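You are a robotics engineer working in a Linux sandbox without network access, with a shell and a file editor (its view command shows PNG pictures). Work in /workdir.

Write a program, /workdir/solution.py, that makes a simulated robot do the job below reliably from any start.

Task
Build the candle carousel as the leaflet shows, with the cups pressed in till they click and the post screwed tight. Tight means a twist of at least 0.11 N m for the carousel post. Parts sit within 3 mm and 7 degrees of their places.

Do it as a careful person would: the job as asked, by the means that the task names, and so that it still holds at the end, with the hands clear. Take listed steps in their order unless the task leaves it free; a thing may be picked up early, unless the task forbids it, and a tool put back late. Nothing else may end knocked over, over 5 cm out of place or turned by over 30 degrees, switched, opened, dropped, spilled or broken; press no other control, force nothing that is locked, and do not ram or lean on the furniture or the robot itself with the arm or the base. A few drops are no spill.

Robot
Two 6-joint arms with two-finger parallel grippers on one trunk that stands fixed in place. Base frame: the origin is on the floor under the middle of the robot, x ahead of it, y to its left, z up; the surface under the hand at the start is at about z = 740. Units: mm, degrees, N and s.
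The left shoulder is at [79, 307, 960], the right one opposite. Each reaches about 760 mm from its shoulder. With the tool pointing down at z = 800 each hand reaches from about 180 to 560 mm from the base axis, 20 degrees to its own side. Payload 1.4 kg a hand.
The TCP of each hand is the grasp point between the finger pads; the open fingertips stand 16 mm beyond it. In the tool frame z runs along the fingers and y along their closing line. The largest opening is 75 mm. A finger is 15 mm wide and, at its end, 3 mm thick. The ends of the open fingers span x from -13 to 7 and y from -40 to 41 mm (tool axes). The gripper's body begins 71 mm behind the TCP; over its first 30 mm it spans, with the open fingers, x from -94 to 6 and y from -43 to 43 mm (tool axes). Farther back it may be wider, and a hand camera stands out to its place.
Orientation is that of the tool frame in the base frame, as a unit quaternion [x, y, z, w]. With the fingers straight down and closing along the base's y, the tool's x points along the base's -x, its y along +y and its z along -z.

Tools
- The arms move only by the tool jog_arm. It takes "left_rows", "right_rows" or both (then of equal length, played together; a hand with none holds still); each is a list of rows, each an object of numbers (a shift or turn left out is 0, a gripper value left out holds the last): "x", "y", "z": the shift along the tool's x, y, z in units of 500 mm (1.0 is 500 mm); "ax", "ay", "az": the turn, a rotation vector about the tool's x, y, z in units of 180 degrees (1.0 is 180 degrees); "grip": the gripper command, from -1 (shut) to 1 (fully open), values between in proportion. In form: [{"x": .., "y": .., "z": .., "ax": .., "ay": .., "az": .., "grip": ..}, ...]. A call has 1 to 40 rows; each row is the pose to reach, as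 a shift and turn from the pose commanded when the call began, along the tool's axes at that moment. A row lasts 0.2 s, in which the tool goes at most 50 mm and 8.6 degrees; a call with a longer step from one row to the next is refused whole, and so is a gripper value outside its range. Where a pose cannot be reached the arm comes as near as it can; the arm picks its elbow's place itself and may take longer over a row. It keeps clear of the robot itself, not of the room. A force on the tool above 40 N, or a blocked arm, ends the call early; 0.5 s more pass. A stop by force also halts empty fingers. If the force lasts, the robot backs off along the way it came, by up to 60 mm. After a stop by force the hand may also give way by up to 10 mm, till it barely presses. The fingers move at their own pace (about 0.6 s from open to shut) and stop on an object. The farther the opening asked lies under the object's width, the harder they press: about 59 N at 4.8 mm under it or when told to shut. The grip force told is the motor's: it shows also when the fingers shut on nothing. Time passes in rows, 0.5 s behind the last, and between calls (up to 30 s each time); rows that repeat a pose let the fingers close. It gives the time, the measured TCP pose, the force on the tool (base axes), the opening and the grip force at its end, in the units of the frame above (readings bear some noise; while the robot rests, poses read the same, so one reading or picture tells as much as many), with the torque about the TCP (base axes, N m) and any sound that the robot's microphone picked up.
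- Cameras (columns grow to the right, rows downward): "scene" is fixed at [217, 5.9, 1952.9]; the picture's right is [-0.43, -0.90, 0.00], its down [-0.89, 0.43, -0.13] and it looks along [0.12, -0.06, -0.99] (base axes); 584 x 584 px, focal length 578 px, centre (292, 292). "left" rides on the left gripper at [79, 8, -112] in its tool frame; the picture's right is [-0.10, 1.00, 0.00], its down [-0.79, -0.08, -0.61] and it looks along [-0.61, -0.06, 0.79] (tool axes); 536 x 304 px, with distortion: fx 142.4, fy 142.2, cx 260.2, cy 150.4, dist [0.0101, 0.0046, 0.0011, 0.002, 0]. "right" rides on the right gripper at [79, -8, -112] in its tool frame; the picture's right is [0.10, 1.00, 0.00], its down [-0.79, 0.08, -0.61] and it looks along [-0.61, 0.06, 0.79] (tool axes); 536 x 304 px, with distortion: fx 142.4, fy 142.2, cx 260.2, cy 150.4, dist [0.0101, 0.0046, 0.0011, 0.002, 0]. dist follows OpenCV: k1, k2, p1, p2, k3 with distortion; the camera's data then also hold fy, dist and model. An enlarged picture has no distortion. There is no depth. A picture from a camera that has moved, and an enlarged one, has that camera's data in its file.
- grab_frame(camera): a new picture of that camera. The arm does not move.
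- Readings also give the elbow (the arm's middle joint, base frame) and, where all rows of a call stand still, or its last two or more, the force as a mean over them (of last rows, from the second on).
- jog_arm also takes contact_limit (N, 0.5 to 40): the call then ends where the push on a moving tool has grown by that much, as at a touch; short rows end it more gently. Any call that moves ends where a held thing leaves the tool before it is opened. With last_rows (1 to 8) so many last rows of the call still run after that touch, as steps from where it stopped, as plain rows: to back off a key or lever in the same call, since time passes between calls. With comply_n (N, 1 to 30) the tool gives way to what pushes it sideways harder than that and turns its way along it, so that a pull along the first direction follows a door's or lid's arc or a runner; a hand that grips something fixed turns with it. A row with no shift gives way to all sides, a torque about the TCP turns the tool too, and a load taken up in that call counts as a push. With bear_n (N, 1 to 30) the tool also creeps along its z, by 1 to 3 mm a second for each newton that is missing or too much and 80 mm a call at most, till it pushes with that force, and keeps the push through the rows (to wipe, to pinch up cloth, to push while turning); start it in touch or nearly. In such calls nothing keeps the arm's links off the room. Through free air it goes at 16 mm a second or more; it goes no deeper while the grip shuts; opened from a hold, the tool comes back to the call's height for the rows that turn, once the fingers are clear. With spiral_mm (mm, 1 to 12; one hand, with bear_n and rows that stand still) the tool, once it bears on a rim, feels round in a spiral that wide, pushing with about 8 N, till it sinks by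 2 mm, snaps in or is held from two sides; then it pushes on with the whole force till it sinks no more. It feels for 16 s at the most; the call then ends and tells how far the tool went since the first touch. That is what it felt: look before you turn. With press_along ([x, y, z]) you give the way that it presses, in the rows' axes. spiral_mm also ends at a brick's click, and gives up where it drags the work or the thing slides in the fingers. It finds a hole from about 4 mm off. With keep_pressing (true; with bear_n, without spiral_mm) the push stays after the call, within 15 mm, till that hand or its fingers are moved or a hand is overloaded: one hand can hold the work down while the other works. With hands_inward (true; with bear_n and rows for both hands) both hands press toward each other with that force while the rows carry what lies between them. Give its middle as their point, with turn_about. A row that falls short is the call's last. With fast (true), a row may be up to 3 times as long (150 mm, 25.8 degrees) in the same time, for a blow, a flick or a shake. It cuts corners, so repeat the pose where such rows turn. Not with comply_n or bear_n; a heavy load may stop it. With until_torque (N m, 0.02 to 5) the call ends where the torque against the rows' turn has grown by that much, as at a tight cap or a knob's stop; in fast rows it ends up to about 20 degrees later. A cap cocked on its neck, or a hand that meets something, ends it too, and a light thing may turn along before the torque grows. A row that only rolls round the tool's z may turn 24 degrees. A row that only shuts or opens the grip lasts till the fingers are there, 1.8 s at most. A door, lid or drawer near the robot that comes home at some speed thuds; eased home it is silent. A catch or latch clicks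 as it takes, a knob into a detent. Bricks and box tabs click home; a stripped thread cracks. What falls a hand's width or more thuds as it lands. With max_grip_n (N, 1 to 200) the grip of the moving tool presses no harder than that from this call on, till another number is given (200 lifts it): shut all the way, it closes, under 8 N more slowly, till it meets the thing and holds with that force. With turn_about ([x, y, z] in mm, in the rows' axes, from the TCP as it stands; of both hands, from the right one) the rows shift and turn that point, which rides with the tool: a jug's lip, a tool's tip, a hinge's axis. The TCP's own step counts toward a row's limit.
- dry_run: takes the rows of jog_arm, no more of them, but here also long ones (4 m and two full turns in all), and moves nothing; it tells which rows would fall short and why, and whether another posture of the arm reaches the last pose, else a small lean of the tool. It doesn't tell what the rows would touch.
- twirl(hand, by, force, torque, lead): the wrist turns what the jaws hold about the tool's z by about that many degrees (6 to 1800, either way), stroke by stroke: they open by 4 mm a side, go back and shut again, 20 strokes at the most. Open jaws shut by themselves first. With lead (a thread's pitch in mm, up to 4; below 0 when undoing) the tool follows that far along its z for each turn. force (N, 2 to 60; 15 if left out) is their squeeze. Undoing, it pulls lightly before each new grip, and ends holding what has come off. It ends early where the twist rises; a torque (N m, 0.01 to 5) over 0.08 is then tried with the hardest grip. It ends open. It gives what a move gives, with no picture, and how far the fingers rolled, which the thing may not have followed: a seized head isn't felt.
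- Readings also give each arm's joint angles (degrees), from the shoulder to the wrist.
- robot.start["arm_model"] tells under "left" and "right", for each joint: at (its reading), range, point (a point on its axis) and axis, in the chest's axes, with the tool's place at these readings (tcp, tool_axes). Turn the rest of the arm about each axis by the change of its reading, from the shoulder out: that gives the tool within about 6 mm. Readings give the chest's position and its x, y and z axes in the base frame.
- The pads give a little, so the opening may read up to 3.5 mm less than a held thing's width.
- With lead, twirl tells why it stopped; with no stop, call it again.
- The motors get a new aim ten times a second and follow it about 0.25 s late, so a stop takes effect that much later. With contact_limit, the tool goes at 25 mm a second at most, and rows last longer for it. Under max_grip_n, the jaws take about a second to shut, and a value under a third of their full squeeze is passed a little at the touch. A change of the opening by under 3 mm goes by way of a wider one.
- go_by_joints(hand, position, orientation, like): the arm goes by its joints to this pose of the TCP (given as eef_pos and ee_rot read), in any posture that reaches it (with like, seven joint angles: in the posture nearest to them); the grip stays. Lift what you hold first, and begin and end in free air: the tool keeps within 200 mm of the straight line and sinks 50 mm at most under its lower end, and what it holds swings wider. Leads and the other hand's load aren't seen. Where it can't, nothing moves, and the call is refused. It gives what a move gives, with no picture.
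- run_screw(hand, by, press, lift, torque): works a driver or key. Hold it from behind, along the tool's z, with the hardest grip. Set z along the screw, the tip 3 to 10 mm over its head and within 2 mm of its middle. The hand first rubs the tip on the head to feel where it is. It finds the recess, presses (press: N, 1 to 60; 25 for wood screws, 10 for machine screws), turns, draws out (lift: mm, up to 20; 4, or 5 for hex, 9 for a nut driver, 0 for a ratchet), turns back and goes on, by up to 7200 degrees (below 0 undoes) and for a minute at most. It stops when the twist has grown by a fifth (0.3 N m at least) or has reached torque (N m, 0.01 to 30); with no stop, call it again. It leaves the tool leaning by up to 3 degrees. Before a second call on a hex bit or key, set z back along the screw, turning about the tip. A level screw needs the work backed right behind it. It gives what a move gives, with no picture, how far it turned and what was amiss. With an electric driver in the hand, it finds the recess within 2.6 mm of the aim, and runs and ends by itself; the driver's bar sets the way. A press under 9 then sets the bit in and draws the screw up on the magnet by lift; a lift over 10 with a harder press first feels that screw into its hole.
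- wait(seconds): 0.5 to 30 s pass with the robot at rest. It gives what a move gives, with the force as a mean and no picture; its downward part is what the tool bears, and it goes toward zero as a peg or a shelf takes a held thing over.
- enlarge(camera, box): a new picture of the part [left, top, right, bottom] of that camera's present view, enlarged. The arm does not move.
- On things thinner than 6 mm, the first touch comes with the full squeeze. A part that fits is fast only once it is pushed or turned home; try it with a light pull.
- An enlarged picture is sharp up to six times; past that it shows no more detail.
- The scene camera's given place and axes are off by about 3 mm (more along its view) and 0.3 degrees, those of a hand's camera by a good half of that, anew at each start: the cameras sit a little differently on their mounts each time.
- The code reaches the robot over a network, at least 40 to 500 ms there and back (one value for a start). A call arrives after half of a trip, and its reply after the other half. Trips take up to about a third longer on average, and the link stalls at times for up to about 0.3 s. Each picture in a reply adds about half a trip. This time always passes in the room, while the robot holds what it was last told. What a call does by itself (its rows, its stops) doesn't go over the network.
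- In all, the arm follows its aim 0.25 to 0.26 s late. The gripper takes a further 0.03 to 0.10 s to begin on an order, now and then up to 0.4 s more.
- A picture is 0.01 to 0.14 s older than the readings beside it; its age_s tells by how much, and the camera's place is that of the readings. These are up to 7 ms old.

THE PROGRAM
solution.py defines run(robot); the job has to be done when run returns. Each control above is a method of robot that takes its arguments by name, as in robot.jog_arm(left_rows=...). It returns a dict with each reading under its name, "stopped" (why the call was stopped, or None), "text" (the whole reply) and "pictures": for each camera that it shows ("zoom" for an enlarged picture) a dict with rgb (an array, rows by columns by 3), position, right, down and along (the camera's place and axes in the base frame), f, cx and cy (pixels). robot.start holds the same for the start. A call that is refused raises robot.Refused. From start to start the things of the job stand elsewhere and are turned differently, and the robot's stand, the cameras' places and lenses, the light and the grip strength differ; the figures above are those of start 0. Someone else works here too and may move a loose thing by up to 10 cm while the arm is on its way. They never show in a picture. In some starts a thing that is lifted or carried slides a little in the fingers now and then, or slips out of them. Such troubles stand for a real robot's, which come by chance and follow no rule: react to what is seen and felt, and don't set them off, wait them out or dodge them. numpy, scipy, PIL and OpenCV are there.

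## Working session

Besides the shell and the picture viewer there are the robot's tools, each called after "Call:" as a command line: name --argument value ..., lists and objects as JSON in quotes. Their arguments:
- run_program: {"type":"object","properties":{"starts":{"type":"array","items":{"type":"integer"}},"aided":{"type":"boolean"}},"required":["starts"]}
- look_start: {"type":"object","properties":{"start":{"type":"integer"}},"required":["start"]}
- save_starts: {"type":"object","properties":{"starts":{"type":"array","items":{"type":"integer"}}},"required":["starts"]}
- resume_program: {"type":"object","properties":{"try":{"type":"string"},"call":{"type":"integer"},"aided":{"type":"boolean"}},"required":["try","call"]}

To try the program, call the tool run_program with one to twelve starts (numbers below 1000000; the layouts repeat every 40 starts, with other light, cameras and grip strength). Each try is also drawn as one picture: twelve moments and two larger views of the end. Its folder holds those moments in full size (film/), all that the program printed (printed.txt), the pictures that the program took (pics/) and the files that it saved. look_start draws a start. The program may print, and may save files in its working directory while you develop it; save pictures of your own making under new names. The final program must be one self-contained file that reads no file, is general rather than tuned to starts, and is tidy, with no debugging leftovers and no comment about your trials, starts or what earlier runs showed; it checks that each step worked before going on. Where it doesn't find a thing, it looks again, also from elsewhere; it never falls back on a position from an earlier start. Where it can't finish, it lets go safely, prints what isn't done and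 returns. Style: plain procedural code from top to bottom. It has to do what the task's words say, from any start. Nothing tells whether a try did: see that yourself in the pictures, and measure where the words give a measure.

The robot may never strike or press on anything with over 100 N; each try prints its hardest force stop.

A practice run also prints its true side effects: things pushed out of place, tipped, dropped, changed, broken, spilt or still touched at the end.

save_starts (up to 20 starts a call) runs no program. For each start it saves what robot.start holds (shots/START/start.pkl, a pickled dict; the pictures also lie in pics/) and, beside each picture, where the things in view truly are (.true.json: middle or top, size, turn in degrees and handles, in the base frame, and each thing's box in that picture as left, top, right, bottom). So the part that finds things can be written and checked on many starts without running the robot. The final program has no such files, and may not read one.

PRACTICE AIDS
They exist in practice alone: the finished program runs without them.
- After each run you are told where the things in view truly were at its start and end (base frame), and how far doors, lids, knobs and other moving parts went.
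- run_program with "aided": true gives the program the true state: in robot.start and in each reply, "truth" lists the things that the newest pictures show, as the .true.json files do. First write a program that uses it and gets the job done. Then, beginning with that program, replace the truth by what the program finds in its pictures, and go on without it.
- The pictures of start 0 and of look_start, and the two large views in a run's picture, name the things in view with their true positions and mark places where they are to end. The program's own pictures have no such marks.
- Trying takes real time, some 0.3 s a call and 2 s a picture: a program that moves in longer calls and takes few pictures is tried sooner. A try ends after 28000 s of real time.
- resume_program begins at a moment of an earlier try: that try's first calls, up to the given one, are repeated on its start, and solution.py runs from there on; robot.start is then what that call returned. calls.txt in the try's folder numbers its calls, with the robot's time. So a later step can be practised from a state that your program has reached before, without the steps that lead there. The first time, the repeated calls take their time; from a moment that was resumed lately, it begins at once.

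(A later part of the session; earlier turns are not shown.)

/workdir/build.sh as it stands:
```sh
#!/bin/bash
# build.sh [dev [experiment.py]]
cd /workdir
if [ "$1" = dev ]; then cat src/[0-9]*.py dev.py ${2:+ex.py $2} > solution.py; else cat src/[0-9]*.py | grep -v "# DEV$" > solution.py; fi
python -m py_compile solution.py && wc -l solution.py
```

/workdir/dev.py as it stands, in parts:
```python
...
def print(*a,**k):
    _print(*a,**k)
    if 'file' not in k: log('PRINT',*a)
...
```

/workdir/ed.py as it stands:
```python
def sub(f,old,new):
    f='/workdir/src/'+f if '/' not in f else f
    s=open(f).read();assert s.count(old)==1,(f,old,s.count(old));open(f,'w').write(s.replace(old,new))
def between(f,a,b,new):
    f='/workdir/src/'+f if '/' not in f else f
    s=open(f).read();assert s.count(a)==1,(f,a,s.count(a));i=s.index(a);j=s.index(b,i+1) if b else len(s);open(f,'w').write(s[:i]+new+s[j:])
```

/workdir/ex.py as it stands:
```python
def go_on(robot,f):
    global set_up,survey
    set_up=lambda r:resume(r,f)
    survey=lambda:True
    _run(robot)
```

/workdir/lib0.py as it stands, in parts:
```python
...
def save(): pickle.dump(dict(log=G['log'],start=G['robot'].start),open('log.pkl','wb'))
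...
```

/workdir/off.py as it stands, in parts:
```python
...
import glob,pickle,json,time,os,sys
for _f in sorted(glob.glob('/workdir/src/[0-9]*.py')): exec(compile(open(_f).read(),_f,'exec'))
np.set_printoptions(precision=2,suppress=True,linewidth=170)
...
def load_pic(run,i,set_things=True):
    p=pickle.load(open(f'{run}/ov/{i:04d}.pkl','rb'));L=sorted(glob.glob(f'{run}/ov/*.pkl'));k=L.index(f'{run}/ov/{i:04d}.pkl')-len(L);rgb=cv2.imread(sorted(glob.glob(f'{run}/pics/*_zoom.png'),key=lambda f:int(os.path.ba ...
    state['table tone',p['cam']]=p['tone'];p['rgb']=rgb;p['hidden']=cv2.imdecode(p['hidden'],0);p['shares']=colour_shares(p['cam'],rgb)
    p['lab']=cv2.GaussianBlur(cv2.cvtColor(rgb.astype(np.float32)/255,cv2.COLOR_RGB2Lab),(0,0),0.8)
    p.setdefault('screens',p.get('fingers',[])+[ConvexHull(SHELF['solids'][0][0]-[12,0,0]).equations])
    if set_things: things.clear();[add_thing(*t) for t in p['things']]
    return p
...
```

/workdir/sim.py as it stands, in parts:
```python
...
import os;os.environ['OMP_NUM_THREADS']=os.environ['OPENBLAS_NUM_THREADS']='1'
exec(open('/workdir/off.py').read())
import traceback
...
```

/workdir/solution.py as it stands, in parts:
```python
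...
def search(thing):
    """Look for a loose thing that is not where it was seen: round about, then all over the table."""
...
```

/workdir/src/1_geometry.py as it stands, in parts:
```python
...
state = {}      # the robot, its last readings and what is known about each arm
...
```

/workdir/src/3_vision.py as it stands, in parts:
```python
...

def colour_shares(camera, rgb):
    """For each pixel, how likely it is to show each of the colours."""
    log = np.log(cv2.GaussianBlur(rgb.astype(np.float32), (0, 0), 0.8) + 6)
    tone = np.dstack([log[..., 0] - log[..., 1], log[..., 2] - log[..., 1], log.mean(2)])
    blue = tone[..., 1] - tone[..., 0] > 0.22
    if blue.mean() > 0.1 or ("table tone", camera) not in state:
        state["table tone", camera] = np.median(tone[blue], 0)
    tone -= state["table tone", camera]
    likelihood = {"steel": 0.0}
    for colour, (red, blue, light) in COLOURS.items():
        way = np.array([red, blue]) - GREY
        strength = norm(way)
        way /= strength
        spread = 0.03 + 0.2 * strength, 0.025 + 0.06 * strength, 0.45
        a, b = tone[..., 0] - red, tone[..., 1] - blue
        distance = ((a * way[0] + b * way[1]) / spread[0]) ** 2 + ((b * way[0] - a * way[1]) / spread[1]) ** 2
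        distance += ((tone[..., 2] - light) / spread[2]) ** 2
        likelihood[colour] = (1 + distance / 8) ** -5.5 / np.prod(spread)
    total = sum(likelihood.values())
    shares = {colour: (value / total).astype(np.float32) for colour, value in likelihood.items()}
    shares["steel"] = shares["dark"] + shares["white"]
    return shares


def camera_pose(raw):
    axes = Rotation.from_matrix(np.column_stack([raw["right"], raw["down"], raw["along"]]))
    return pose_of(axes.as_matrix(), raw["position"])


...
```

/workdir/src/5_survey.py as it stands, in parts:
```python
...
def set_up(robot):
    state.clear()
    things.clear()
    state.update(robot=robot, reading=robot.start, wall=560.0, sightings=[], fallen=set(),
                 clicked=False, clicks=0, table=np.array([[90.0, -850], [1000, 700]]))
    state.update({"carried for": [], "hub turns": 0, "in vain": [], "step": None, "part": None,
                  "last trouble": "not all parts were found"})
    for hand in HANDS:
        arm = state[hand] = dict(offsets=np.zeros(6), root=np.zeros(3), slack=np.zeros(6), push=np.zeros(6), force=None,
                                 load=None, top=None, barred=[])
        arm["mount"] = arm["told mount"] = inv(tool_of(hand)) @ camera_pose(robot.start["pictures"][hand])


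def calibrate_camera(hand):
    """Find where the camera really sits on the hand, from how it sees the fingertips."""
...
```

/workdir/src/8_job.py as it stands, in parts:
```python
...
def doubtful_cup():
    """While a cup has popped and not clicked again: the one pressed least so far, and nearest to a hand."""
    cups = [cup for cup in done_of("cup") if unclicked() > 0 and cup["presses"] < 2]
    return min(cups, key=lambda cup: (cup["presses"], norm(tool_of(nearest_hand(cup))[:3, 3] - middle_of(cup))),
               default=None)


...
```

```bash
cd /workdir && cat > /tmp/p3.py <<'EOF'
exec(open('/workdir/ed.py').read())
between('3_vision.py','def colour_shares(camera, rgb):','    tone -= state["table tone", camera]','''def tone_of(rgb):
    """Each pixel's tone, and how much bluer than red it is."""
    log = np.log(cv2.GaussianBlur(rgb.astype(np.float32), (0, 0), 0.8) + 6)
    return np.dstack([log[..., 0] - log[..., 1], log[..., 2] - log[..., 1], log.mean(2)]), log[..., 2] - log[..., 0]


def learn_table_tone(camera, rgb):
    """Whatever a camera's colour cast, the table is the bluest thing that its first picture shows."""
    tone, blueness = tone_of(rgb)
    state["least blue", camera] = np.percentile(blueness, 97) - 0.18
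    state["table tone", camera] = np.median(tone[blueness > state["least blue", camera]], 0)


def colour_shares(camera, rgb):
    """For each pixel, how likely it is to show each of the colours."""
    tone, blueness = tone_of(rgb)
    table = blueness > state["least blue", camera]
    if table.mean() > 0.1:
        state["table tone", camera] = np.median(tone[table], 0)
''')
sub('5_survey.py','''camera_pose(robot.start["pictures"][hand])
''','''camera_pose(robot.start["pictures"][hand])
    for camera, picture in robot.start["pictures"].items():
        learn_table_tone(camera, picture["rgb"])
''')
sub('8_job.py','cup["presses"] < 2','cup["presses"] < 3')
sub('/workdir/off.py',"state['table tone',p['cam']]=p['tone'];","state['table tone',p['cam']]=p['tone'];state['least blue',p['cam']]=p['tone'][1]-p['tone'][0]-.14;")
EOF
python /tmp/p3.py && cat > /tmp/c5.py <<'EOF'
exec(open('/workdir/off.py').read())
from PIL import Image
C=dict(table=(0,0,160),dark=(60,60,60),white=(255,255,255),wood=(240,200,120),brown=(130,70,20),brass=(255,255,0),red=(255,0,0))
ims=[]
for f,cam in [('runs/047_start95/pics','right'),('shots/1109/pics','right'),('shots/1093/pics','left'),('runs/042_start27/pics','right'),('shots/1012/pics','right'),('shots/1104/pics','right'),('shots/1080/pics','left'),('shots/1054/pics','right')]:
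    rgb=cv2.imread(f'{f}/000_{cam}.png')[...,::-1].copy();learn_table_tone(cam,rgb);sh=colour_shares(cam,rgb)
    lab=sum(sh[k][...,None]*np.array(c) for k,c in C.items()).astype(np.uint8);ims.append(np.hstack([rgb,lab]));print(f,state['least blue',cam],state['table tone',cam])
Image.fromarray(np.vstack([np.hstack(ims[i:i+2]) for i in range(0,8,2)])).save('v/a.png')
EOF
python /tmp/c5.py
```

```text
runs/047_start95/pics 0.017044306 [-0.05  0.11  4.31]
shots/1109/pics 0.018070593 [-0.06  0.1   4.46]
shots/1093/pics 0.031272516 [-0.06  0.11  4.41]
runs/042_start27/pics 0.5437633 [-0.38  0.3   4.3 ]
shots/1012/pics 0.13015813 [-0.18  0.09  4.44]
shots/1104/pics 0.24251431 [-0.19  0.19  4.1 ]
shots/1080/pics 0.24500668 [-0.21  0.19  4.7 ]
shots/1054/pics 0.31429082 [-0.25  0.21  4.49]
```

View /workdir/v/a.png

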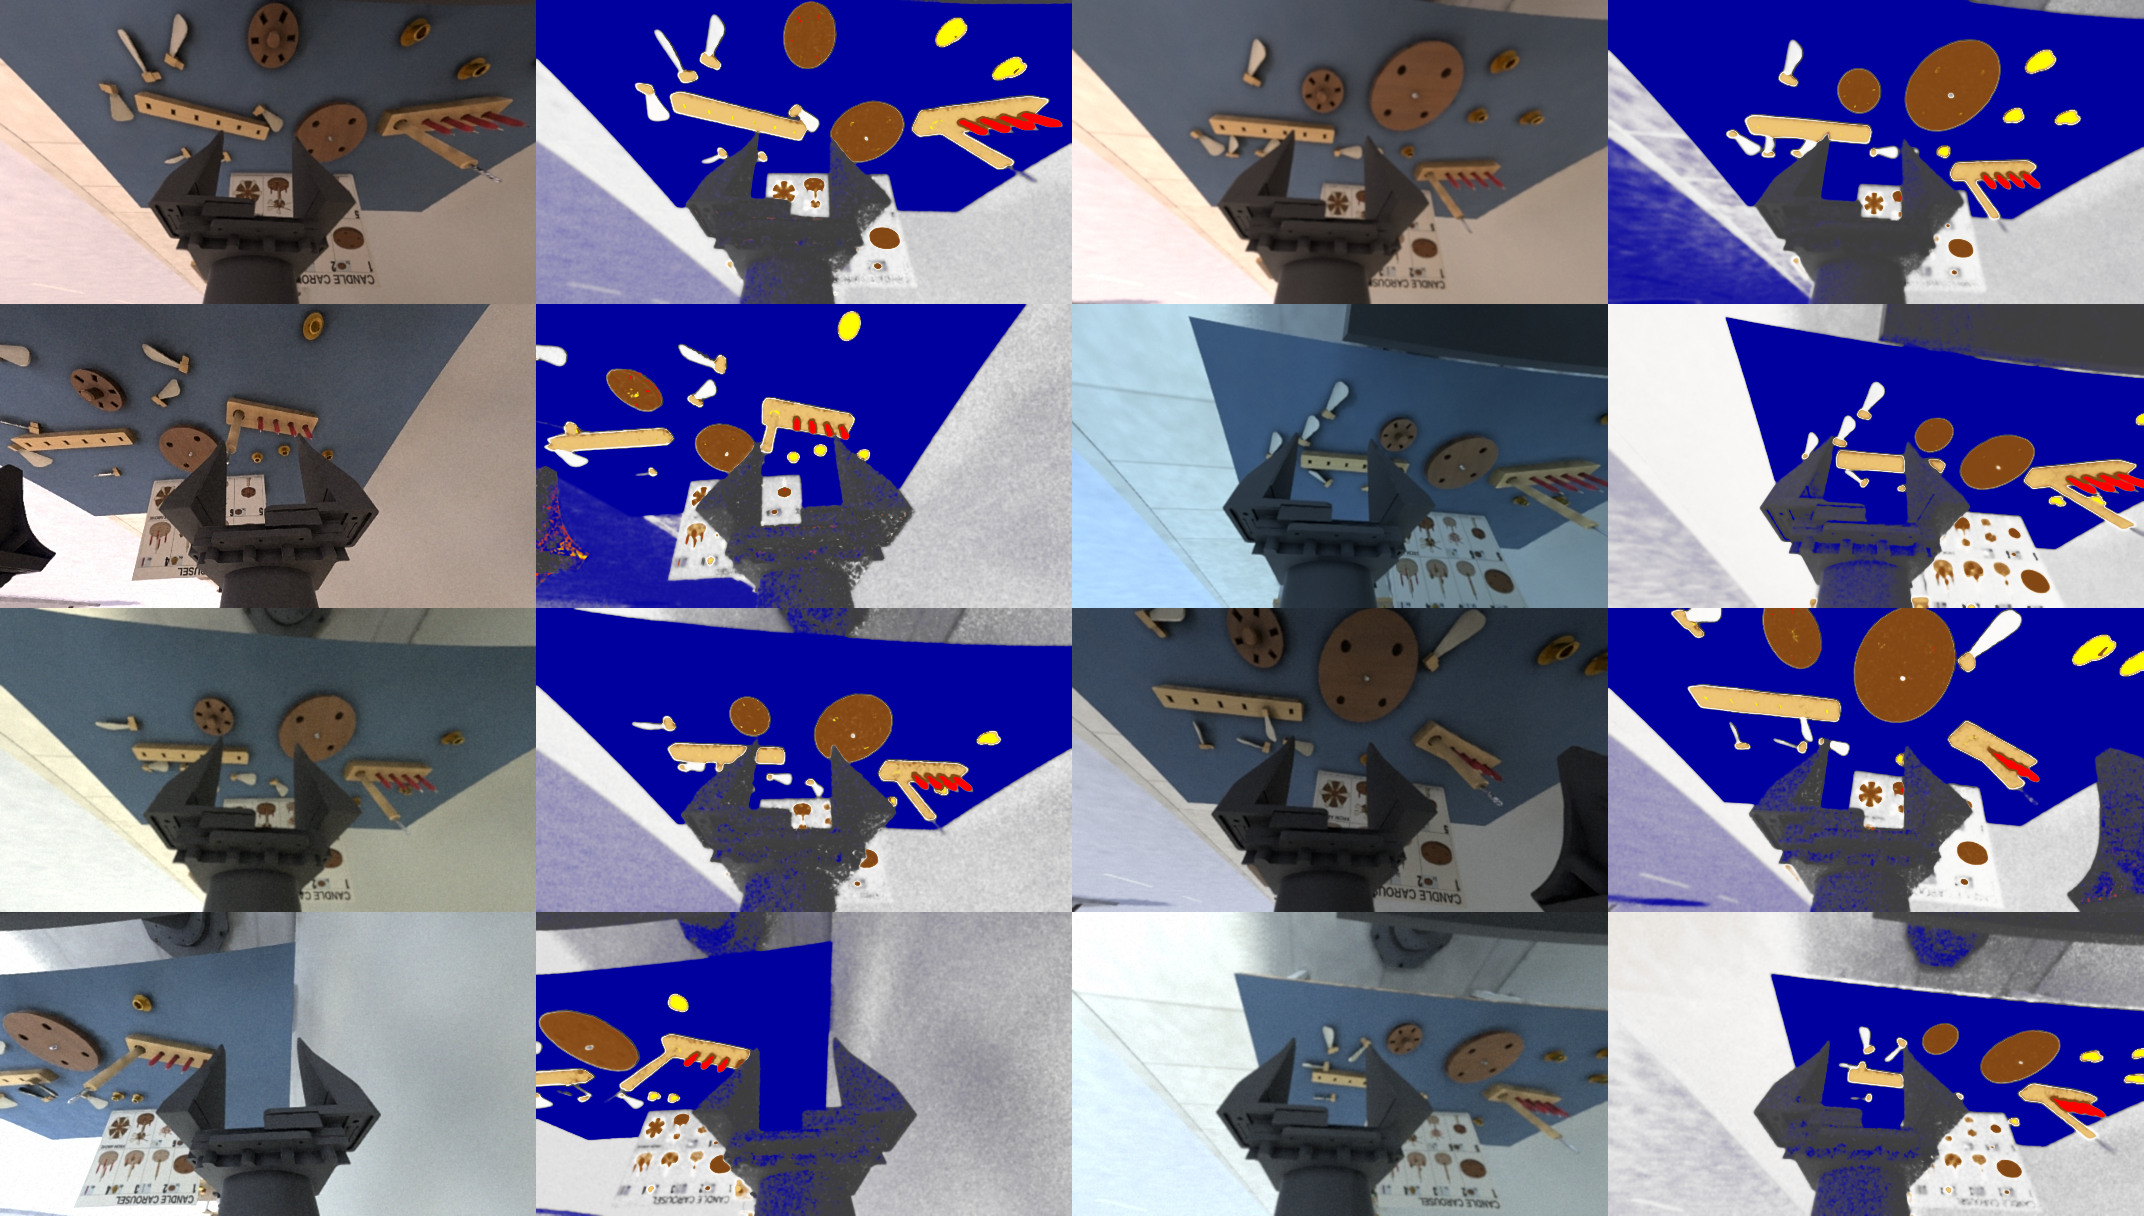

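```bash
cd /workdir && cat > /tmp/p4.py <<'EOF'
exec(open('/workdir/ed.py').read())
between('3_vision.py','def tone_of(rgb):','def learn_table_tone','''def tone_of(rgb):
    """Each pixel's tone, and how much bluer than red it is; overexposed pixels count as not blue at all."""
    log = np.log(cv2.GaussianBlur(rgb.astype(np.float32), (0, 0), 0.8) + 6)
    blueness = np.where(log.max(2) < np.log(230), log[..., 2] - log[..., 0], -9)
    return np.dstack([log[..., 0] - log[..., 1], log[..., 2] - log[..., 1], log.mean(2)]), blueness


''')
sub('3_vision.py','''    total = sum(likelihood.values())
''','''    likelihood["table"] *= blueness > -9
    total = sum(likelihood.values())
''')
EOF
python /tmp/p4.py && python /tmp/c5.py && python - <<'EOF'
from PIL import Image
im=Image.open('/workdir/v/a.png').crop((0,0,2144,608));im.resize((1429,405)).save('/workdir/v/a.png')
EOF
cat > /tmp/c6.py <<'EOF'
exec(open('/workdir/off.py').read())
R=[]
for r in pickle.load(open('/tmp/rows.pkl','rb')):
    f=f"shots/{r['s']}/pics/000_{r['cam']}.png"
    if not os.path.exists(f): f=sorted(glob.glob(f"runs/*_start{r['s']}/pics/000_{r['cam']}.png"))[0]
    rgb=cv2.imread(f)[...,::-1].copy();learn_table_tone(r['cam'],rgb);t=state['table tone',r['cam']];R.append((t[1]-t[0]-r['ref'],t[2]-r['light'],t[1]-t[0]-state['least blue',r['cam']],r['s'],r['cam']))
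for k in range(3): R.sort(key=lambda x:x[k]);print([(round(float(x[k]),2),x[3],x[4][0]) for x in R[:4]+R[-4:]])
EOF
python /tmp/c6.py; ./build.sh dev
```

```text
runs/047_start95/pics 0.017044306 [-0.05  0.11  4.31]
shots/1109/pics 0.018070593 [-0.06  0.1   4.46]
shots/1093/pics 0.031272516 [-0.06  0.11  4.41]
runs/042_start27/pics 0.5437633 [-0.38  0.3   4.3 ]
shots/1012/pics 0.13015813 [-0.18  0.09  4.44]
shots/1104/pics 0.24251431 [-0.19  0.19  4.1 ]
shots/1080/pics 0.24500668 [-0.21  0.19  4.7 ]
shots/1054/pics 0.31429082 [-0.25  0.21  4.49]
[(-0.01, 61, 'r'), (-0.0, 1061, 'r'), (-0.0, 1017, 'r'), (-0.0, 80, 'r'), (-0.0, 6, 'l'), (-0.0, 23, 'l'), (-0.0, 1007, 's'), (-0.0, 86, 'l')]
[(-0.03, 1021, 's'), (-0.02, 27, 's'), (-0.02, 95, 's'), (-0.02, 1107, 's'), (-0.0, 1063, 'l'), (-0.0, 1000, 'l'), (-0.0, 7, 'l'), (-0.0, 80, 'l')]
[(0.13, 80, 's'), (0.13, 1129, 's'), (0.13, 1101, 's'), (0.13, 61, 's'), (0.17, 1023, 's'), (0.18, 24, 's'), (0.18, 1055, 's'), (0.18, 1024, 's')]
2488 solution.py
```

View /workdir/v/a.png

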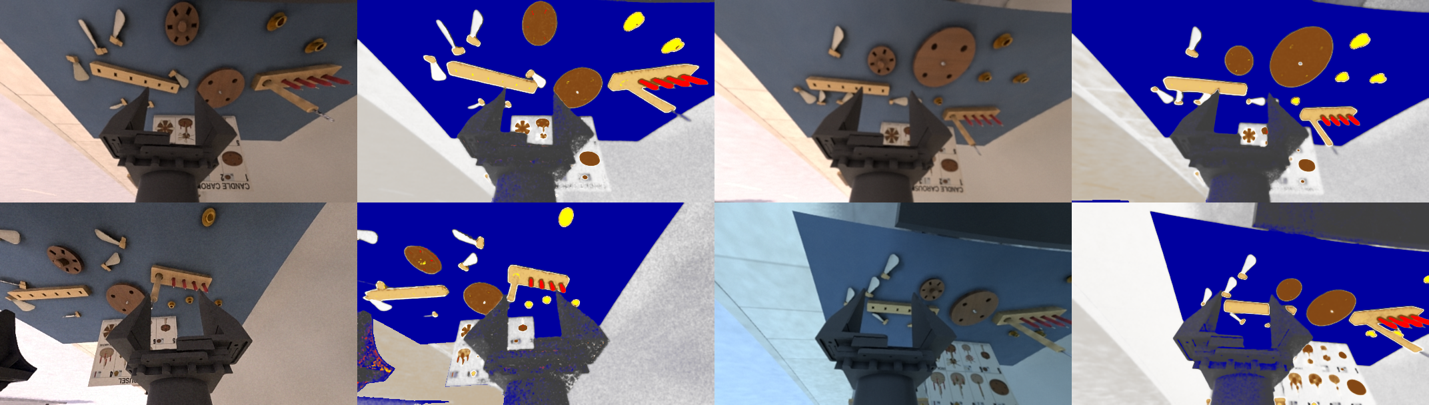

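Call:
run_program --starts '[95,1109,1093,1041,1026,27,1012,1104,1080,1054]'

```text
start 95: the program ran to its end; ended at 1676 s after 937 calls; force stops 0; side effects: none; picture: runs/053_start95/film.png
truly, at the start (base frame, mm): carousel base middle [405.0, -68.0, 756.0], turned 7.0 degrees; small red candle middle [325.0, 257.0, 788.0], turned -80.0 degrees; small red candle middle [332.0, 218.0, 788.0], turned -80.0 degrees; small red candle middle [339.0, 179.0, 788.0], turned -80.0 degrees; small red candle middle [347.0, 139.0, 788.0], turned -80.0 degrees; rotor hub middle [209.0, -241.0, 762.0], turned -24.0 degrees; rotor vane middle [227.0, -411.0, 750.0], turned 144.0 degrees; rotor vane middle [509.0, -376.0, 750.0], turned -67.0 degrees; rotor vane middle [364.0, -235.0, 750.0], turned 48.0 degrees; rotor vane middle [343.0, -582.0, 750.0], turned -5.0 degrees; rotor vane middle [251.0, -488.0, 750.0], turned -171.0 degrees; rotor vane middle [500.0, -494.0, 750.0], turned -64.0 degrees; candle cup middle [174.0, 369.0, 754.0], turned 0.0 degrees; candle cup middle [223.0, 285.0, 754.0], turned 85.0 degrees; candle cup middle [241.0, 156.0, 754.0], turned 77.0 degrees; candle cup middle [190.0, 3.0, 754.0], turned 92.0 degrees
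truly, at the end (base frame, mm): carousel base middle [334.0, -62.0, 756.0], turned 6.0 degrees; small red candle middle [382.0, -100.0, 807.0], turned -24.0 degrees; small red candle middle [286.0, -22.0, 807.0], turned -10.0 degrees; small red candle middle [294.0, -109.0, 807.0], turned 140.0 degrees; small red candle middle [373.0, -13.0, 807.0], turned -54.0 degrees; rotor hub middle [334.0, -62.0, 946.0], turned 91.0 degrees; rotor vane middle [333.0, 3.0, 945.0], turned 91.0 degrees; rotor vane middle [277.0, -30.0, 945.0], turned 151.0 degrees; rotor vane middle [278.0, -95.0, 944.0], turned -149.0 degrees; rotor vane middle [335.0, -127.0, 944.0], turned -89.0 degrees; rotor vane middle [389.0, -29.0, 945.0], turned 31.0 degrees; rotor vane middle [390.0, -93.0, 945.0], turned -29.0 degrees; candle cup middle [373.0, -14.0, 768.0], turned -68.0 degrees; candle cup middle [286.0, -22.0, 768.0], turned -91.0 degrees; candle cup middle [382.0, -101.0, 768.0], turned 9.0 degrees; candle cup middle [294.0, -110.0, 768.0], turned 51.0 degrees
The carousel is built.

start 1109: the program ran to its end; ended at 1850 s after 960 calls; force stops 0; side effects: none; picture: runs/053_start1109/film.png
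truly, at the start (base frame, mm): carousel base middle [346.0, -92.0, 756.0], turned -87.0 degrees; small red candle middle [556.0, 246.0, 788.0], turned -81.0 degrees; small red candle middle [562.0, 207.0, 788.0], turned -81.0 degrees; small red candle middle [568.0, 167.0, 788.0], turned -81.0 degrees; small red candle middle [574.0, 128.0, 788.0], turned -81.0 degrees; rotor hub middle [365.0, -287.0, 762.0], turned 108.0 degrees; rotor vane middle [533.0, -201.0, 750.0], turned 95.0 degrees; rotor vane middle [546.0, -529.0, 750.0], turned 149.0 degrees; rotor vane middle [540.0, -108.0, 750.0], turned -172.0 degrees; rotor vane middle [328.0, -420.0, 750.0], turned 147.0 degrees; rotor vane middle [537.0, -433.0, 752.0], turned 132.0 degrees; rotor vane middle [537.0, -597.0, 750.0], turned 33.0 degrees; candle cup middle [382.0, 88.0, 754.0], turned 52.0 degrees; candle cup middle [375.0, 216.0, 754.0], turned -25.0 degrees; candle cup middle [507.0, -27.0, 754.0], turned -101.0 degrees; candle cup middle [275.0, 52.0, 754.0], turned 159.0 degrees
truly, at the end (base frame, mm): carousel base middle [315.0, -4.0, 756.0], turned -75.0 degrees; small red candle middle [261.0, 27.0, 807.0], turned -120.0 degrees; small red candle middle [284.0, -58.0, 807.0], turned 120.0 degrees; small red candle middle [346.0, 50.0, 807.0], turned 61.0 degrees; small red candle middle [369.0, -35.0, 807.0], turned -106.0 degrees; rotor hub middle [315.0, -4.0, 946.0], turned -40.0 degrees; rotor vane middle [266.0, 38.0, 945.0], turned 140.0 degrees; rotor vane middle [304.0, -68.0, 944.0], turned -100.0 degrees; rotor vane middle [255.0, -26.0, 944.0], turned -160.0 degrees; rotor vane middle [327.0, 60.0, 945.0], turned 80.0 degrees; rotor vane middle [376.0, 18.0, 945.0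], turned 20.0 degrees; rotor vane middle [365.0, -46.0, 945.0], turned -40.0 degrees; candle cup middle [285.0, -58.0, 768.0], turned -69.0 degrees; candle cup middle [346.0, 50.0, 768.0], turned 17.0 degrees; candle cup middle [262.0, 27.0, 768.0], turned 52.0 degrees; candle cup middle [369.0, -34.0, 768.0], turned 130.0 degrees
The carousel is built.

start 1093: the program ran to its end; ended at 2022 s after 1178 calls; force stops 0; side effects: none; picture: runs/053_start1093/film.png
truly, at the start (base frame, mm): carousel base middle [488.0, -104.0, 756.0], turned -171.0 degrees; small red candle middle [420.0, 232.0, 788.0], turned -105.0 degrees; small red candle middle [410.0, 193.0, 788.0], turned -105.0 degrees; small red candle middle [399.0, 155.0, 788.0], turned -105.0 degrees; small red candle middle [388.0, 116.0, 788.0], turned -105.0 degrees; rotor hub middle [301.0, -247.0, 762.0], turned 30.0 degrees; rotor vane middle [248.0, -64.0, 750.0], turned -120.0 degrees; rotor vane middle [319.0, -98.0, 750.0], turned 111.0 degrees; rotor vane middle [468.0, -595.0, 750.0], turned 16.0 degrees; rotor vane middle [365.0, -512.0, 750.0], turned -122.0 degrees; rotor vane middle [231.0, -364.0, 750.0], turned 74.0 degrees; rotor vane middle [561.0, -435.0, 750.0], turned -91.0 degrees; candle cup middle [222.0, 224.0, 754.0], turned 121.0 degrees; candle cup middle [507.0, 183.0, 754.0], turned 74.0 degrees; candle cup middle [536.0, 322.0, 754.0], turned 154.0 degrees; candle cup middle [529.0, 97.0, 754.0], turned -138.0 degrees
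truly, at the end (base frame, mm): carousel base middle [471.0, -141.0, 756.0], turned -169.0 degrees; small red candle middle [506.0, -89.0, 807.0], turned -81.0 degrees; small red candle middle [523.0, -176.0, 807.0], turned 101.0 degrees; small red candle middle [420.0, -106.0, 807.0], turned 57.0 degrees; small red candle middle [436.0, -192.0, 807.0], turned -93.0 degrees; rotor hub middle [471.0, -141.0, 946.0], turned -153.0 degrees; rotor vane middle [417.0, -106.0, 945.0], turned 147.0 degrees; rotor vane middle [413.0, -170.0, 944.0], turned -153.0 degrees; rotor vane middle [468.0, -206.0, 945.0], turned -93.0 degrees; rotor vane middle [525.0, -177.0, 945.0], turned -33.0 degrees; rotor vane middle [529.0, -112.0, 945.0], turned 27.0 degrees; rotor vane middle [475.0, -76.0, 945.0], turned 87.0 degrees; candle cup middle [506.0, -89.0, 768.0], turned 146.0 degrees; candle cup middle [436.0, -192.0, 768.0], turned -107.0 degrees; candle cup middle [522.0, -175.0, 768.0], turned 118.0 degrees; candle cup middle [420.0, -106.0, 768.0], turned -157.0 degrees
The carousel is built.

start 1041: the program ran to its end; ended at 2068 s after 1193 calls; force stops 0; side effects: none; picture: runs/053_start1041/film.png
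truly, at the start (base frame, mm): carousel base middle [519.0, -109.0, 756.0], turned -90.0 degrees; small red candle middle [529.0, 286.0, 788.0], turned -86.0 degrees; small red candle middle [532.0, 246.0, 788.0], turned -86.0 degrees; small red candle middle [534.0, 206.0, 788.0], turned -86.0 degrees; small red candle middle [536.0, 166.0, 788.0], turned -86.0 degrees; rotor hub middle [355.0, -151.0, 762.0], turned 81.0 degrees; rotor vane middle [587.0, -273.0, 750.0], turned 140.0 degrees; rotor vane middle [629.0, -374.0, 750.0], turned 122.0 degrees; rotor vane middle [564.0, -581.0, 750.0], turned -125.0 degrees; rotor vane middle [460.0, -531.0, 750.0], turned 75.0 degrees; rotor vane middle [444.0, -402.0, 750.0], turned 164.0 degrees; rotor vane middle [366.0, -467.0, 750.0], turned 179.0 degrees; candle cup middle [412.0, 120.0, 754.0], turned 161.0 degrees; candle cup middle [545.0, 40.0, 754.0], turned 89.0 degrees; candle cup middle [660.0, 207.0, 754.0], turned -144.0 degrees; candle cup middle [661.0, 53.0, 754.0], turned -143.0 degrees
truly, at the end (base frame, mm): carousel base middle [379.0, 16.0, 756.0], turned 152.0 degrees; small red candle middle [361.0, 75.0, 807.0], turned -102.0 degrees; small red candle middle [319.0, -2.0, 807.0], turned -118.0 degrees; small red candle middle [397.0, -43.0, 807.0], turned -180.0 degrees; small red candle middle [438.0, 34.0, 807.0], turned -89.0 degrees; rotor hub middle [379.0, 16.0, 946.0], turned 78.0 degrees; rotor vane middle [317.0, -4.0, 944.0], turned -162.0 degrees; rotor vane middle [392.0, 79.0, 945.0], turned 78.0 degrees; rotor vane middle [365.0, -48.0, 944.0], turned -102.0 degrees; rotor vane middle [427.0, -28.0, 945.0], turned -42.0 degrees; rotor vane middle [331.0, 59.0, 945.0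], turned 138.0 degrees; rotor vane middle [440.0, 35.0, 945.0], turned 18.0 degrees; candle cup middle [320.0, -2.0, 768.0], turned 132.0 degrees; candle cup middle [397.0, -44.0, 768.0], turned 83.0 degrees; candle cup middle [438.0, 34.0, 768.0], turned 4.0 degrees; candle cup middle [361.0, 75.0, 768.0], turned -169.0 degrees
The carousel is built.

start 1026: the program ran to its end; ended at 1653 s after 848 calls; force stops 0; side effects: none; picture: runs/053_start1026/film.png
truly, at the start (base frame, mm): carousel base middle [323.0, -52.0, 756.0], turned -111.0 degrees; small red candle middle [404.0, 297.0, 788.0], turned -91.0 degrees; small red candle middle [403.0, 257.0, 788.0], turned -91.0 degrees; small red candle middle [403.0, 217.0, 788.0], turned -91.0 degrees; small red candle middle [402.0, 177.0, 788.0], turned -91.0 degrees; rotor hub middle [254.0, -289.0, 762.0], turned -32.0 degrees; rotor vane middle [455.0, -265.0, 750.0], turned -25.0 degrees; rotor vane middle [237.0, -421.0, 750.0], turned 123.0 degrees; rotor vane middle [462.0, -485.0, 750.0], turned -31.0 degrees; rotor vane middle [489.0, -575.0, 750.0], turned -29.0 degrees; rotor vane middle [364.0, -617.0, 750.0], turned 151.0 degrees; rotor vane middle [323.0, -452.0, 750.0], turned 68.0 degrees; candle cup middle [480.0, 114.0, 754.0], turned -62.0 degrees; candle cup middle [238.0, 184.0, 754.0], turned 100.0 degrees; candle cup middle [265.0, 125.0, 754.0], turned -8.0 degrees; candle cup middle [553.0, -135.0, 754.0], turned -173.0 degrees
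truly, at the end (base frame, mm): carousel base middle [321.0, -53.0, 756.0], turned -111.0 degrees; small red candle middle [346.0, -110.0, 807.0], turned 162.0 degrees; small red candle middle [296.0, 4.0, 807.0], turned -34.0 degrees; small red candle middle [378.0, -28.0, 807.0], turned -79.0 degrees; small red candle middle [264.0, -79.0, 807.0], turned -169.0 degrees; rotor hub middle [321.0, -53.0, 946.0], turned -55.0 degrees; rotor vane middle [284.0, 0.0, 945.0], turned 125.0 degrees; rotor vane middle [348.0, 5.0, 945.0], turned 65.0 degrees; rotor vane middle [357.0, -106.0, 945.0], turned -55.0 degrees; rotor vane middle [293.0, -112.0, 945.0], turned -115.0 degrees; rotor vane middle [256.0, -60.0, 945.0], turned -174.0 degrees; rotor vane middle [385.0, -48.0, 945.0], turned 5.0 degrees; candle cup middle [378.0, -28.0, 768.0], turned -9.0 degrees; candle cup middle [296.0, 3.0, 768.0], turned -132.0 degrees; candle cup middle [264.0, -78.0, 768.0], turned -58.0 degrees; candle cup middle [346.0, -110.0, 768.0], turned -71.0 degrees
The carousel is built.

start 27: the program ran to its end; ended at 1580 s after 910 calls; force stops 0; side effects: none; picture: runs/053_start27/film.png
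truly, at the start (base frame, mm): carousel base middle [396.0, -48.0, 756.0], turned 20.0 degrees; small red candle middle [382.0, 294.0, 788.0], turned -76.0 degrees; small red candle middle [392.0, 255.0, 788.0], turned -76.0 degrees; small red candle middle [402.0, 216.0, 788.0], turned -76.0 degrees; small red candle middle [411.0, 178.0, 788.0], turned -76.0 degrees; rotor hub middle [326.0, -258.0, 762.0], turned 93.0 degrees; rotor vane middle [453.0, -225.0, 770.0], turned 0.0 degrees; rotor vane middle [543.0, -271.0, 750.0], turned 35.0 degrees; rotor vane middle [265.0, -426.0, 750.0], turned 153.0 degrees; rotor vane middle [343.0, -480.0, 750.0], turned 153.0 degrees; rotor vane middle [483.0, -439.0, 750.0], turned -135.0 degrees; rotor vane middle [393.0, -565.0, 750.0], turned 155.0 degrees; candle cup middle [346.0, 412.0, 754.0], turned 167.0 degrees; candle cup middle [230.0, 220.0, 754.0], turned -46.0 degrees; candle cup middle [504.0, 384.0, 754.0], turned 47.0 degrees; candle cup middle [519.0, 258.0, 754.0], turned 120.0 degrees
truly, at the end (base frame, mm): carousel base middle [300.0, -20.0, 756.0], turned 37.0 degrees; small red candle middle [238.0, -10.0, 807.0], turned -174.0 degrees; small red candle middle [291.0, -81.0, 807.0], turned -114.0 degrees; small red candle middle [361.0, -29.0, 807.0], turned -128.0 degrees; small red candle middle [309.0, 42.0, 807.0], turned -40.0 degrees; rotor hub middle [300.0, -20.0, 946.0], turned -74.0 degrees; rotor vane middle [255.0, -67.0, 945.0], turned -134.0 degrees; rotor vane middle [237.0, -4.0, 945.0], turned 166.0 degrees; rotor vane middle [282.0, 42.0, 945.0], turned 106.0 degrees; rotor vane middle [363.0, -36.0, 945.0], turned -14.0 degrees; rotor vane middle [345.0, 26.0, 945.0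], turned 46.0 degrees; rotor vane middle [317.0, -83.0, 944.0], turned -74.0 degrees; candle cup middle [309.0, 41.0, 768.0], turned 159.0 degrees; candle cup middle [361.0, -29.0, 768.0], turned -23.0 degrees; candle cup middle [238.0, -11.0, 768.0], turned -127.0 degrees; candle cup middle [290.0, -81.0, 768.0], turned 69.0 degrees
The carousel is built.

start 1012: the program ran to its end; ended at 1829 s after 931 calls; force stops 0; side effects: none; picture: runs/053_start1012/film.png
truly, at the start (base frame, mm): carousel base middle [389.0, 17.0, 756.0], turned -172.0 degrees; small red candle middle [510.0, 360.0, 788.0], turned -90.0 degrees; small red candle middle [510.0, 320.0, 788.0], turned -90.0 degrees; small red candle middle [510.0, 280.0, 788.0], turned -90.0 degrees; small red candle middle [510.0, 240.0, 788.0], turned -90.0 degrees; rotor hub middle [363.0, -231.0, 762.0], turned -165.0 degrees; rotor vane middle [607.0, -44.0, 750.0], turned 38.0 degrees; rotor vane middle [393.0, -458.0, 750.0], turned -90.0 degrees; rotor vane middle [569.0, -166.0, 750.0], turned 82.0 degrees; rotor vane middle [508.0, -306.0, 753.0], turned 101.0 degrees; rotor vane middle [607.0, -270.0, 750.0], turned -9.0 degrees; rotor vane middle [530.0, -423.0, 750.0], turned 102.0 degrees; candle cup middle [545.0, 86.0, 754.0], turned 109.0 degrees; candle cup middle [591.0, 395.0, 754.0], turned -97.0 degrees; candle cup middle [387.0, 367.0, 754.0], turned 92.0 degrees; candle cup middle [669.0, 260.0, 754.0], turned 59.0 degrees
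truly, at the end (base frame, mm): carousel base middle [323.0, 3.0, 756.0], turned 174.0 degrees; small red candle middle [283.0, 52.0, 807.0], turned -124.0 degrees; small red candle middle [362.0, -44.0, 807.0], turned -171.0 degrees; small red candle middle [275.0, -36.0, 807.0], turned -111.0 degrees; small red candle middle [371.0, 43.0, 807.0], turned -51.0 degrees; rotor hub middle [322.0, 3.0, 946.0], turned 76.0 degrees; rotor vane middle [276.0, 48.0, 945.0], turned 136.0 degrees; rotor vane middle [307.0, -59.0, 945.0], turned -104.0 degrees; rotor vane middle [338.0, 66.0, 945.0], turned 76.0 degrees; rotor vane middle [385.0, 21.0, 945.0], turned 16.0 degrees; rotor vane middle [369.0, -42.0, 945.0], turned -44.0 degrees; rotor vane middle [260.0, -14.0, 945.0], turned -164.0 degrees; candle cup middle [275.0, -36.0, 768.0], turned 162.0 degrees; candle cup middle [362.0, -45.0, 768.0], turned 5.0 degrees; candle cup middle [371.0, 43.0, 768.0], turned 55.0 degrees; candle cup middle [284.0, 51.0, 768.0], turned 35.0 degrees
The carousel is built.

start 1104: the program ran to its end; ended at 1678 s after 937 calls; force stops 0; side effects: none; picture: runs/053_start1104/film.png
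truly, at the start (base frame, mm): carousel base middle [291.0, -28.0, 756.0], turned 92.0 degrees; small red candle middle [468.0, 328.0, 788.0], turned -111.0 degrees; small red candle middle [454.0, 290.0, 788.0], turned -111.0 degrees; small red candle middle [439.0, 253.0, 788.0], turned -111.0 degrees; small red candle middle [425.0, 215.0, 788.0], turned -111.0 degrees; rotor hub middle [250.0, -225.0, 762.0], turned 166.0 degrees; rotor vane middle [232.0, 104.0, 750.0], turned 146.0 degrees; rotor vane middle [402.0, -225.0, 770.0], turned 0.0 degrees; rotor vane middle [474.0, -169.0, 750.0], turned 72.0 degrees; rotor vane middle [244.0, -364.0, 750.0], turned 106.0 degrees; rotor vane middle [475.0, -287.0, 750.0], turned -112.0 degrees; rotor vane middle [469.0, -418.0, 750.0], turned 167.0 degrees; candle cup middle [232.0, 271.0, 754.0], turned 160.0 degrees; candle cup middle [243.0, 360.0, 754.0], turned 172.0 degrees; candle cup middle [494.0, 24.0, 754.0], turned -29.0 degrees; carousel post middle [406.0, 164.0, 845.0], turned -111.0 degrees
truly, at the end (base frame, mm): carousel base middle [292.0, -27.0, 756.0], turned 94.0 degrees; small red candle middle [246.0, 14.0, 807.0], turned -147.0 degrees; small red candle middle [339.0, -68.0, 807.0], turned -160.0 degrees; small red candle middle [333.0, 19.0, 807.0], turned -115.0 degrees; small red candle middle [251.0, -74.0, 807.0], turned -175.0 degrees; rotor hub middle [293.0, -27.0, 946.0], turned -25.0 degrees; rotor vane middle [298.0, -92.0, 945.0], turned -85.0 degrees; rotor vane middle [240.0, -65.0, 945.0], turned -145.0 degrees; rotor vane middle [234.0, 0.0, 945.0], turned 155.0 degrees; rotor vane middle [346.0, 10.0, 945.0], turned 35.0 degrees; rotor vane middle [287.0, 37.0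, 945.0], turned 95.0 degrees; rotor vane middle [351.0, -55.0, 944.0], turned -25.0 degrees; candle cup middle [339.0, -68.0, 768.0], turned -69.0 degrees; candle cup middle [246.0, 14.0, 768.0], turned 100.0 degrees; candle cup middle [251.0, -74.0, 768.0], turned 72.0 degrees; candle cup middle [333.0, 19.0, 768.0], turned -131.0 degrees
The carousel is built.

start 1080: the program ran to its end; ended at 1600 s after 882 calls; force stops 0; side effects: none; picture: runs/053_start1080/film.png
truly, at the start (base frame, mm): carousel base middle [369.0, -172.0, 756.0], turned 15.0 degrees; small red candle middle [451.0, 220.0, 788.0], turned -109.0 degrees; small red candle middle [438.0, 182.0, 788.0], turned -109.0 degrees; small red candle middle [425.0, 145.0, 788.0], turned -109.0 degrees; small red candle middle [413.0, 107.0, 788.0], turned -109.0 degrees; rotor hub middle [326.0, -535.0, 762.0], turned -116.0 degrees; rotor vane middle [504.0, -337.0, 770.0], turned 0.0 degrees; rotor vane middle [423.0, -615.0, 750.0], turned 62.0 degrees; rotor vane middle [554.0, -455.0, 750.0], turned -167.0 degrees; rotor vane middle [611.0, -288.0, 750.0], turned 26.0 degrees; rotor vane middle [366.0, -365.0, 750.0], turned 78.0 degrees; rotor vane middle [573.0, -609.0, 750.0], turned -29.0 degrees; candle cup middle [284.0, 120.0, 754.0], turned -8.0 degrees; candle cup middle [606.0, -103.0, 754.0], turned -114.0 degrees; candle cup middle [645.0, 92.0, 754.0], turned 111.0 degrees; candle cup middle [589.0, -170.0, 754.0], turned 166.0 degrees
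truly, at the end (base frame, mm): carousel base middle [320.0, -83.0, 756.0], turned 46.0 degrees; small red candle middle [321.0, -144.0, 807.0], turned 31.0 degrees; small red candle middle [258.0, -83.0, 807.0], turned 165.0 degrees; small red candle middle [382.0, -82.0, 807.0], turned 1.0 degrees; small red candle middle [319.0, -20.0, 807.0], turned -44.0 degrees; rotor hub middle [320.0, -83.0, 946.0], turned 160.0 degrees; rotor vane middle [259.0, -61.0, 945.0], turned 160.0 degrees; rotor vane middle [381.0, -105.0, 945.0], turned -20.0 degrees; rotor vane middle [370.0, -41.0, 945.0], turned 40.0 degrees; rotor vane middle [309.0, -19.0, 945.0], turned 100.0 degrees; rotor vane middle [271.0, -124.0, 945.0], turned -140.0 degrees; rotor vane middle [331.0, -146.0, 944.0], turned -80.0 degrees; candle cup middle [319.0, -21.0, 768.0], turned -21.0 degrees; candle cup middle [382.0, -82.0, 768.0], turned -95.0 degrees; candle cup middle [258.0, -83.0, 768.0], turned 161.0 degrees; candle cup middle [321.0, -144.0, 768.0], turned 34.0 degrees
The carousel is built.

start 1054: the program ran to its end; ended at 2219 s after 1016 calls; force stops 0; side effects: none; picture: runs/053_start1054/film.png
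truly, at the start (base frame, mm): carousel base middle [414.0, 33.0, 756.0], turned -74.0 degrees; small red candle middle [562.0, 373.0, 788.0], turned -96.0 degrees; small red candle middle [557.0, 333.0, 788.0], turned -96.0 degrees; small red candle middle [553.0, 294.0, 788.0], turned -96.0 degrees; small red candle middle [549.0, 254.0, 788.0], turned -96.0 degrees; rotor hub middle [372.0, -219.0, 762.0], turned 162.0 degrees; rotor vane middle [613.0, -212.0, 751.0], turned 119.0 degrees; rotor vane middle [394.0, -417.0, 750.0], turned -169.0 degrees; rotor vane middle [623.0, -68.0, 750.0], turned -35.0 degrees; rotor vane middle [637.0, -418.0, 750.0], turned -95.0 degrees; rotor vane middle [420.0, -334.0, 750.0], turned -33.0 degrees; rotor vane middle [485.0, -456.0, 750.0], turned -98.0 degrees; candle cup middle [362.0, 345.0, 754.0], turned -110.0 degrees; candle cup middle [384.0, 226.0, 754.0], turned -111.0 degrees; candle cup middle [726.0, 259.0, 754.0], turned 122.0 degrees; candle cup middle [450.0, 434.0, 754.0], turned 74.0 degrees
truly, at the end (base frame, mm): carousel base middle [375.0, -60.0, 756.0], turned -86.0 degrees; small red candle middle [422.0, -100.0, 807.0], turned -159.0 degrees; small red candle middle [328.0, -19.0, 807.0], turned -148.0 degrees; small red candle middle [335.0, -107.0, 807.0], turned -143.0 degrees; small red candle middle [416.0, -13.0, 807.0], turned 2.0 degrees; rotor hub middle [375.0, -60.0, 946.0], turned 56.0 degrees; rotor vane middle [439.0, -64.0, 945.0], turned -4.0 degrees; rotor vane middle [403.0, -118.0, 945.0], turned -64.0 degrees; rotor vane middle [347.0, -1.0, 945.0], turned 116.0 degrees; rotor vane middle [310.0, -55.0, 944.0], turned 176.0 degrees; rotor vane middle [411.0, -6.0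, 945.0], turned 56.0 degrees; rotor vane middle [338.0, -113.0, 945.0], turned -124.0 degrees; candle cup middle [416.0, -13.0, 768.0], turned -133.0 degrees; candle cup middle [335.0, -107.0, 768.0], turned -165.0 degrees; candle cup middle [328.0, -19.0, 768.0], turned 69.0 degrees; candle cup middle [422.0, -100.0, 768.0], turned -9.0 degrees
The carousel is built.
```

```bash
cd /workdir; cp -r src old/src_053; for d in runs/053_start*; do echo == $d; grep "TROUBLE\|pressed again\|heard: pop\|heard: thud" $d/dev.txt | cut -c1-130; done; ./build.sh; awk 'length>120' solution.py | wc -l; grep -n "log(\|DEV\|overlay\|checkpoint\|open(\|pickle" solution.py | head
```

```text
== runs/053_start1012
[855] TROUBLE no free way for the right arm 
== runs/053_start1026
== runs/053_start1041
[388] TROUBLE the left arm was stopped: stopped in row 4 (left hand): the arm was blocked; the commanded pose is now the measured 
[912] TROUBLE the work is out of the right arm's reach 
== runs/053_start1054
== runs/053_start1080
== runs/053_start1093
[372] TROUBLE the cup has slipped from the fingers 
[374] TROUBLE the right arm was stopped: stopped in row 1 (right hand): the held thing left the tool; the commanded pose is now th
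== runs/053_start1104
[271] TROUBLE the cup has slipped from the fingers 
[273] TROUBLE the left arm was stopped: stopped in row 1 (left hand): the held thing left the tool; the commanded pose is now the 
== runs/053_start1109
== runs/053_start27
== runs/053_start95
2364 solution.py
0
315:    log = np.log(cv2.GaussianBlur(rgb.astype(np.float32), (0, 0), 0.8) + 6)
316:    blueness = np.where(log.max(2) < np.log(230), log[..., 2] - log[..., 0], -9)
```

```bash
cd /workdir && cat > /tmp/lint.py <<'EOF'
import ast,builtins,re
src=open('/workdir/solution.py').read();t=ast.parse(src)
names=[n.id for n in ast.walk(t) if isinstance(n,ast.Name) and isinstance(n.ctx,ast.Load)]
top=[]
for n in t.body:
    if isinstance(n,(ast.FunctionDef,ast.ClassDef)): top.append(n.name)
    if isinstance(n,ast.Assign): top+=[x.id for g in n.targets for x in ast.walk(g) if isinstance(x,ast.Name) and isinstance(x.ctx,ast.Store)]
    if isinstance(n,(ast.Import,ast.ImportFrom)): top+=[(a.asname or a.name) for a in n.names]
print('unused top',[n for n in top if n not in names]);print('dups',{n for n in top if top.count(n)>1})
for f in t.body:
    if isinstance(f,ast.FunctionDef):
        st={x.id for x in ast.walk(f) if isinstance(x,ast.Name) and isinstance(x.ctx,ast.Store)}|{a.arg for x in ast.walk(f) if isinstance(x,ast.arguments) for a in x.args+x.kwonlyargs+[y for y in(x.vararg,x.kwarg) if y]}|{x.name for x in ast.walk(f) if isinstance(x,(ast.FunctionDef,ast.ExceptHandler)) and x is not f and x.name}
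        ld={x.id for x in ast.walk(f) if isinstance(x,ast.Name) and isinstance(x.ctx,ast.Load)}
        if st-ld-{'_'}: print(f.name,'unused',st-ld-{'_'})
        if ld-st-set(top)-set(dir(builtins)): print(f.name,'UNDEFINED',ld-st-set(top)-set(dir(builtins)))
        if st&set(top)-{f.name}: print(f.name,'shadows',st&set(top))
EOF
python /tmp/lint.py
```

```text
unused top ['run']
dups set()
snap shadows {'view'}
behind shadows {'rate'}
find_edges shadows {'sight'}
fit shadows {'search'}
patches shadows {'on_table'}
recognise shadows {'search'}
viewpoint shadows {'sight'}
rate shadows {'sight'}
check_seat shadows {'attempt'}
line_up shadows {'attempt'}
```

```bash
cd /workdir && ls runs/053_start1093 | grep -v "^cp" ; sed -n '368,380p' runs/053_start1093/calls.txt | cut -c1-250; cat > /tmp/p5.py <<'EOF'
import re,glob
for fn,old,new in [('snap','view','whole'),('behind','rate','slope'),('find_edges','sight','rays'),('fit','search','span'),('patches','on_table','inside'),('recognise','search','span'),('viewpoint','sight','rays'),('rate','sight','rays'),('check_seat','attempt','look'),('line_up','attempt','look')]:
    for f in glob.glob('/workdir/src/[0-9]*.py'):
        s=open(f).read();m=re.search(rf'^def {fn}\(.*?(?=^\S|\Z)'.replace('.*?(?=',r'[^\n]*\n.*?(?='),s,re.S|re.M)
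        if m:
            body=m.group(0);assert not re.search(rf'\b{new}\b(?=\s*=[^=])',body),(fn,new)
            out='\n'.join(l if l.strip().startswith('"""') else re.sub(rf'\b{old}\b(?!\()',new,l) for l in body.split('\n'))
            open(f,'w').write(s.replace(body,out))
EOF
python /tmp/p5.py; diff -r old/src_053 src | grep '^>' | cut -c1-140; ./build.sh; python /tmp/lint.py; awk 'length>120' solution.py
```

```text
calls.txt
dev.txt
film
film.png
moves.pkl
ov
pics
printed.txt
solution.py
368 705.7 s jog_arm
369 705.7 s enlarge
370 707.0 s jog_arm
371 707.9 s jog_arm
372 709.7 s jog_arm
373 712.3 s wait
374 713.1 s jog_arm
375 715.6 s wait
376 720.1 s jog_arm
377 724.0 s jog_arm
378 724.1 s enlarge
379 724.2 s enlarge
380 724.6 s enlarge
>     whole = dict(eye=eye, f=native["f"], centre=np.array([native["cx"], native["cy"]]))
>     pixels = np.clip(project(whole, points), 0, size)
>     half = np.ptp(pixels, axis=0) / 2 + margin / pixel_size(whole, np.mean(points, 0))
>     slope = (eye - points) @ planes[:, :3].T
>     cross = -height / np.where(abs(slope) < 1e-9, 1e-9, slope)
>     return np.min(np.where(slope >= 0, cross, 1), -1) > np.max(np.where(slope < 0, cross, 0), -1) + 1e-4
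>     rays = points - picture["eye"][:3, 3]
>     across = np.cross(model["along"][index] @ pose[:3, :3].T, rays)
>     for span in np.r_[np.geomspace(max(reach / pixel, 2.5), 2.5, 6), 2.0, 2.0]:
>         points, across, offset, clear = find_edges(model, pose, picture, index, outline, span)
>         noise = np.hypot(0.15, 0.2 * span * pixel)
>         inside = np.all((place[:2] > state["table"][0]) & (place[:2] < state["table"][1]))
>         if inside and near and pixels * pixel_size(picture, place) ** 2 > least_area:
>         spread, span = (15, 15, *loose, 15), 2.5 + model["radius"] / 12
>             pose, quality = fit(model, guess, picture, spread, span, around)
>                 closer = span / 2 if kind in ("base", "hub") else span
>                 flipped = fit(model, pose @ turn(X, 180), picture, spread, span, around)
>     rays = (tools @ turn(Y, -off_axis))[:, :3, 2]
>     eyes = point - rays * (distance * farther)[:, None]
>     angle = np.degrees(np.arccos(-rays[:, 2]))
>             rays = tools[some, :3, :3] @ (state[hand]["mount"][:3, 3] - [0, 0, 10])
>             slant = np.degrees(np.arccos(rays[:, 2] / norm(rays, axis=1)))
>     for look in range(4):
>         if look:
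>             hand = view(part, 190, look > 1)
>     for look in range(4):
>         elif not look:
2364 solution.py
unused top ['run']
dups set()
```

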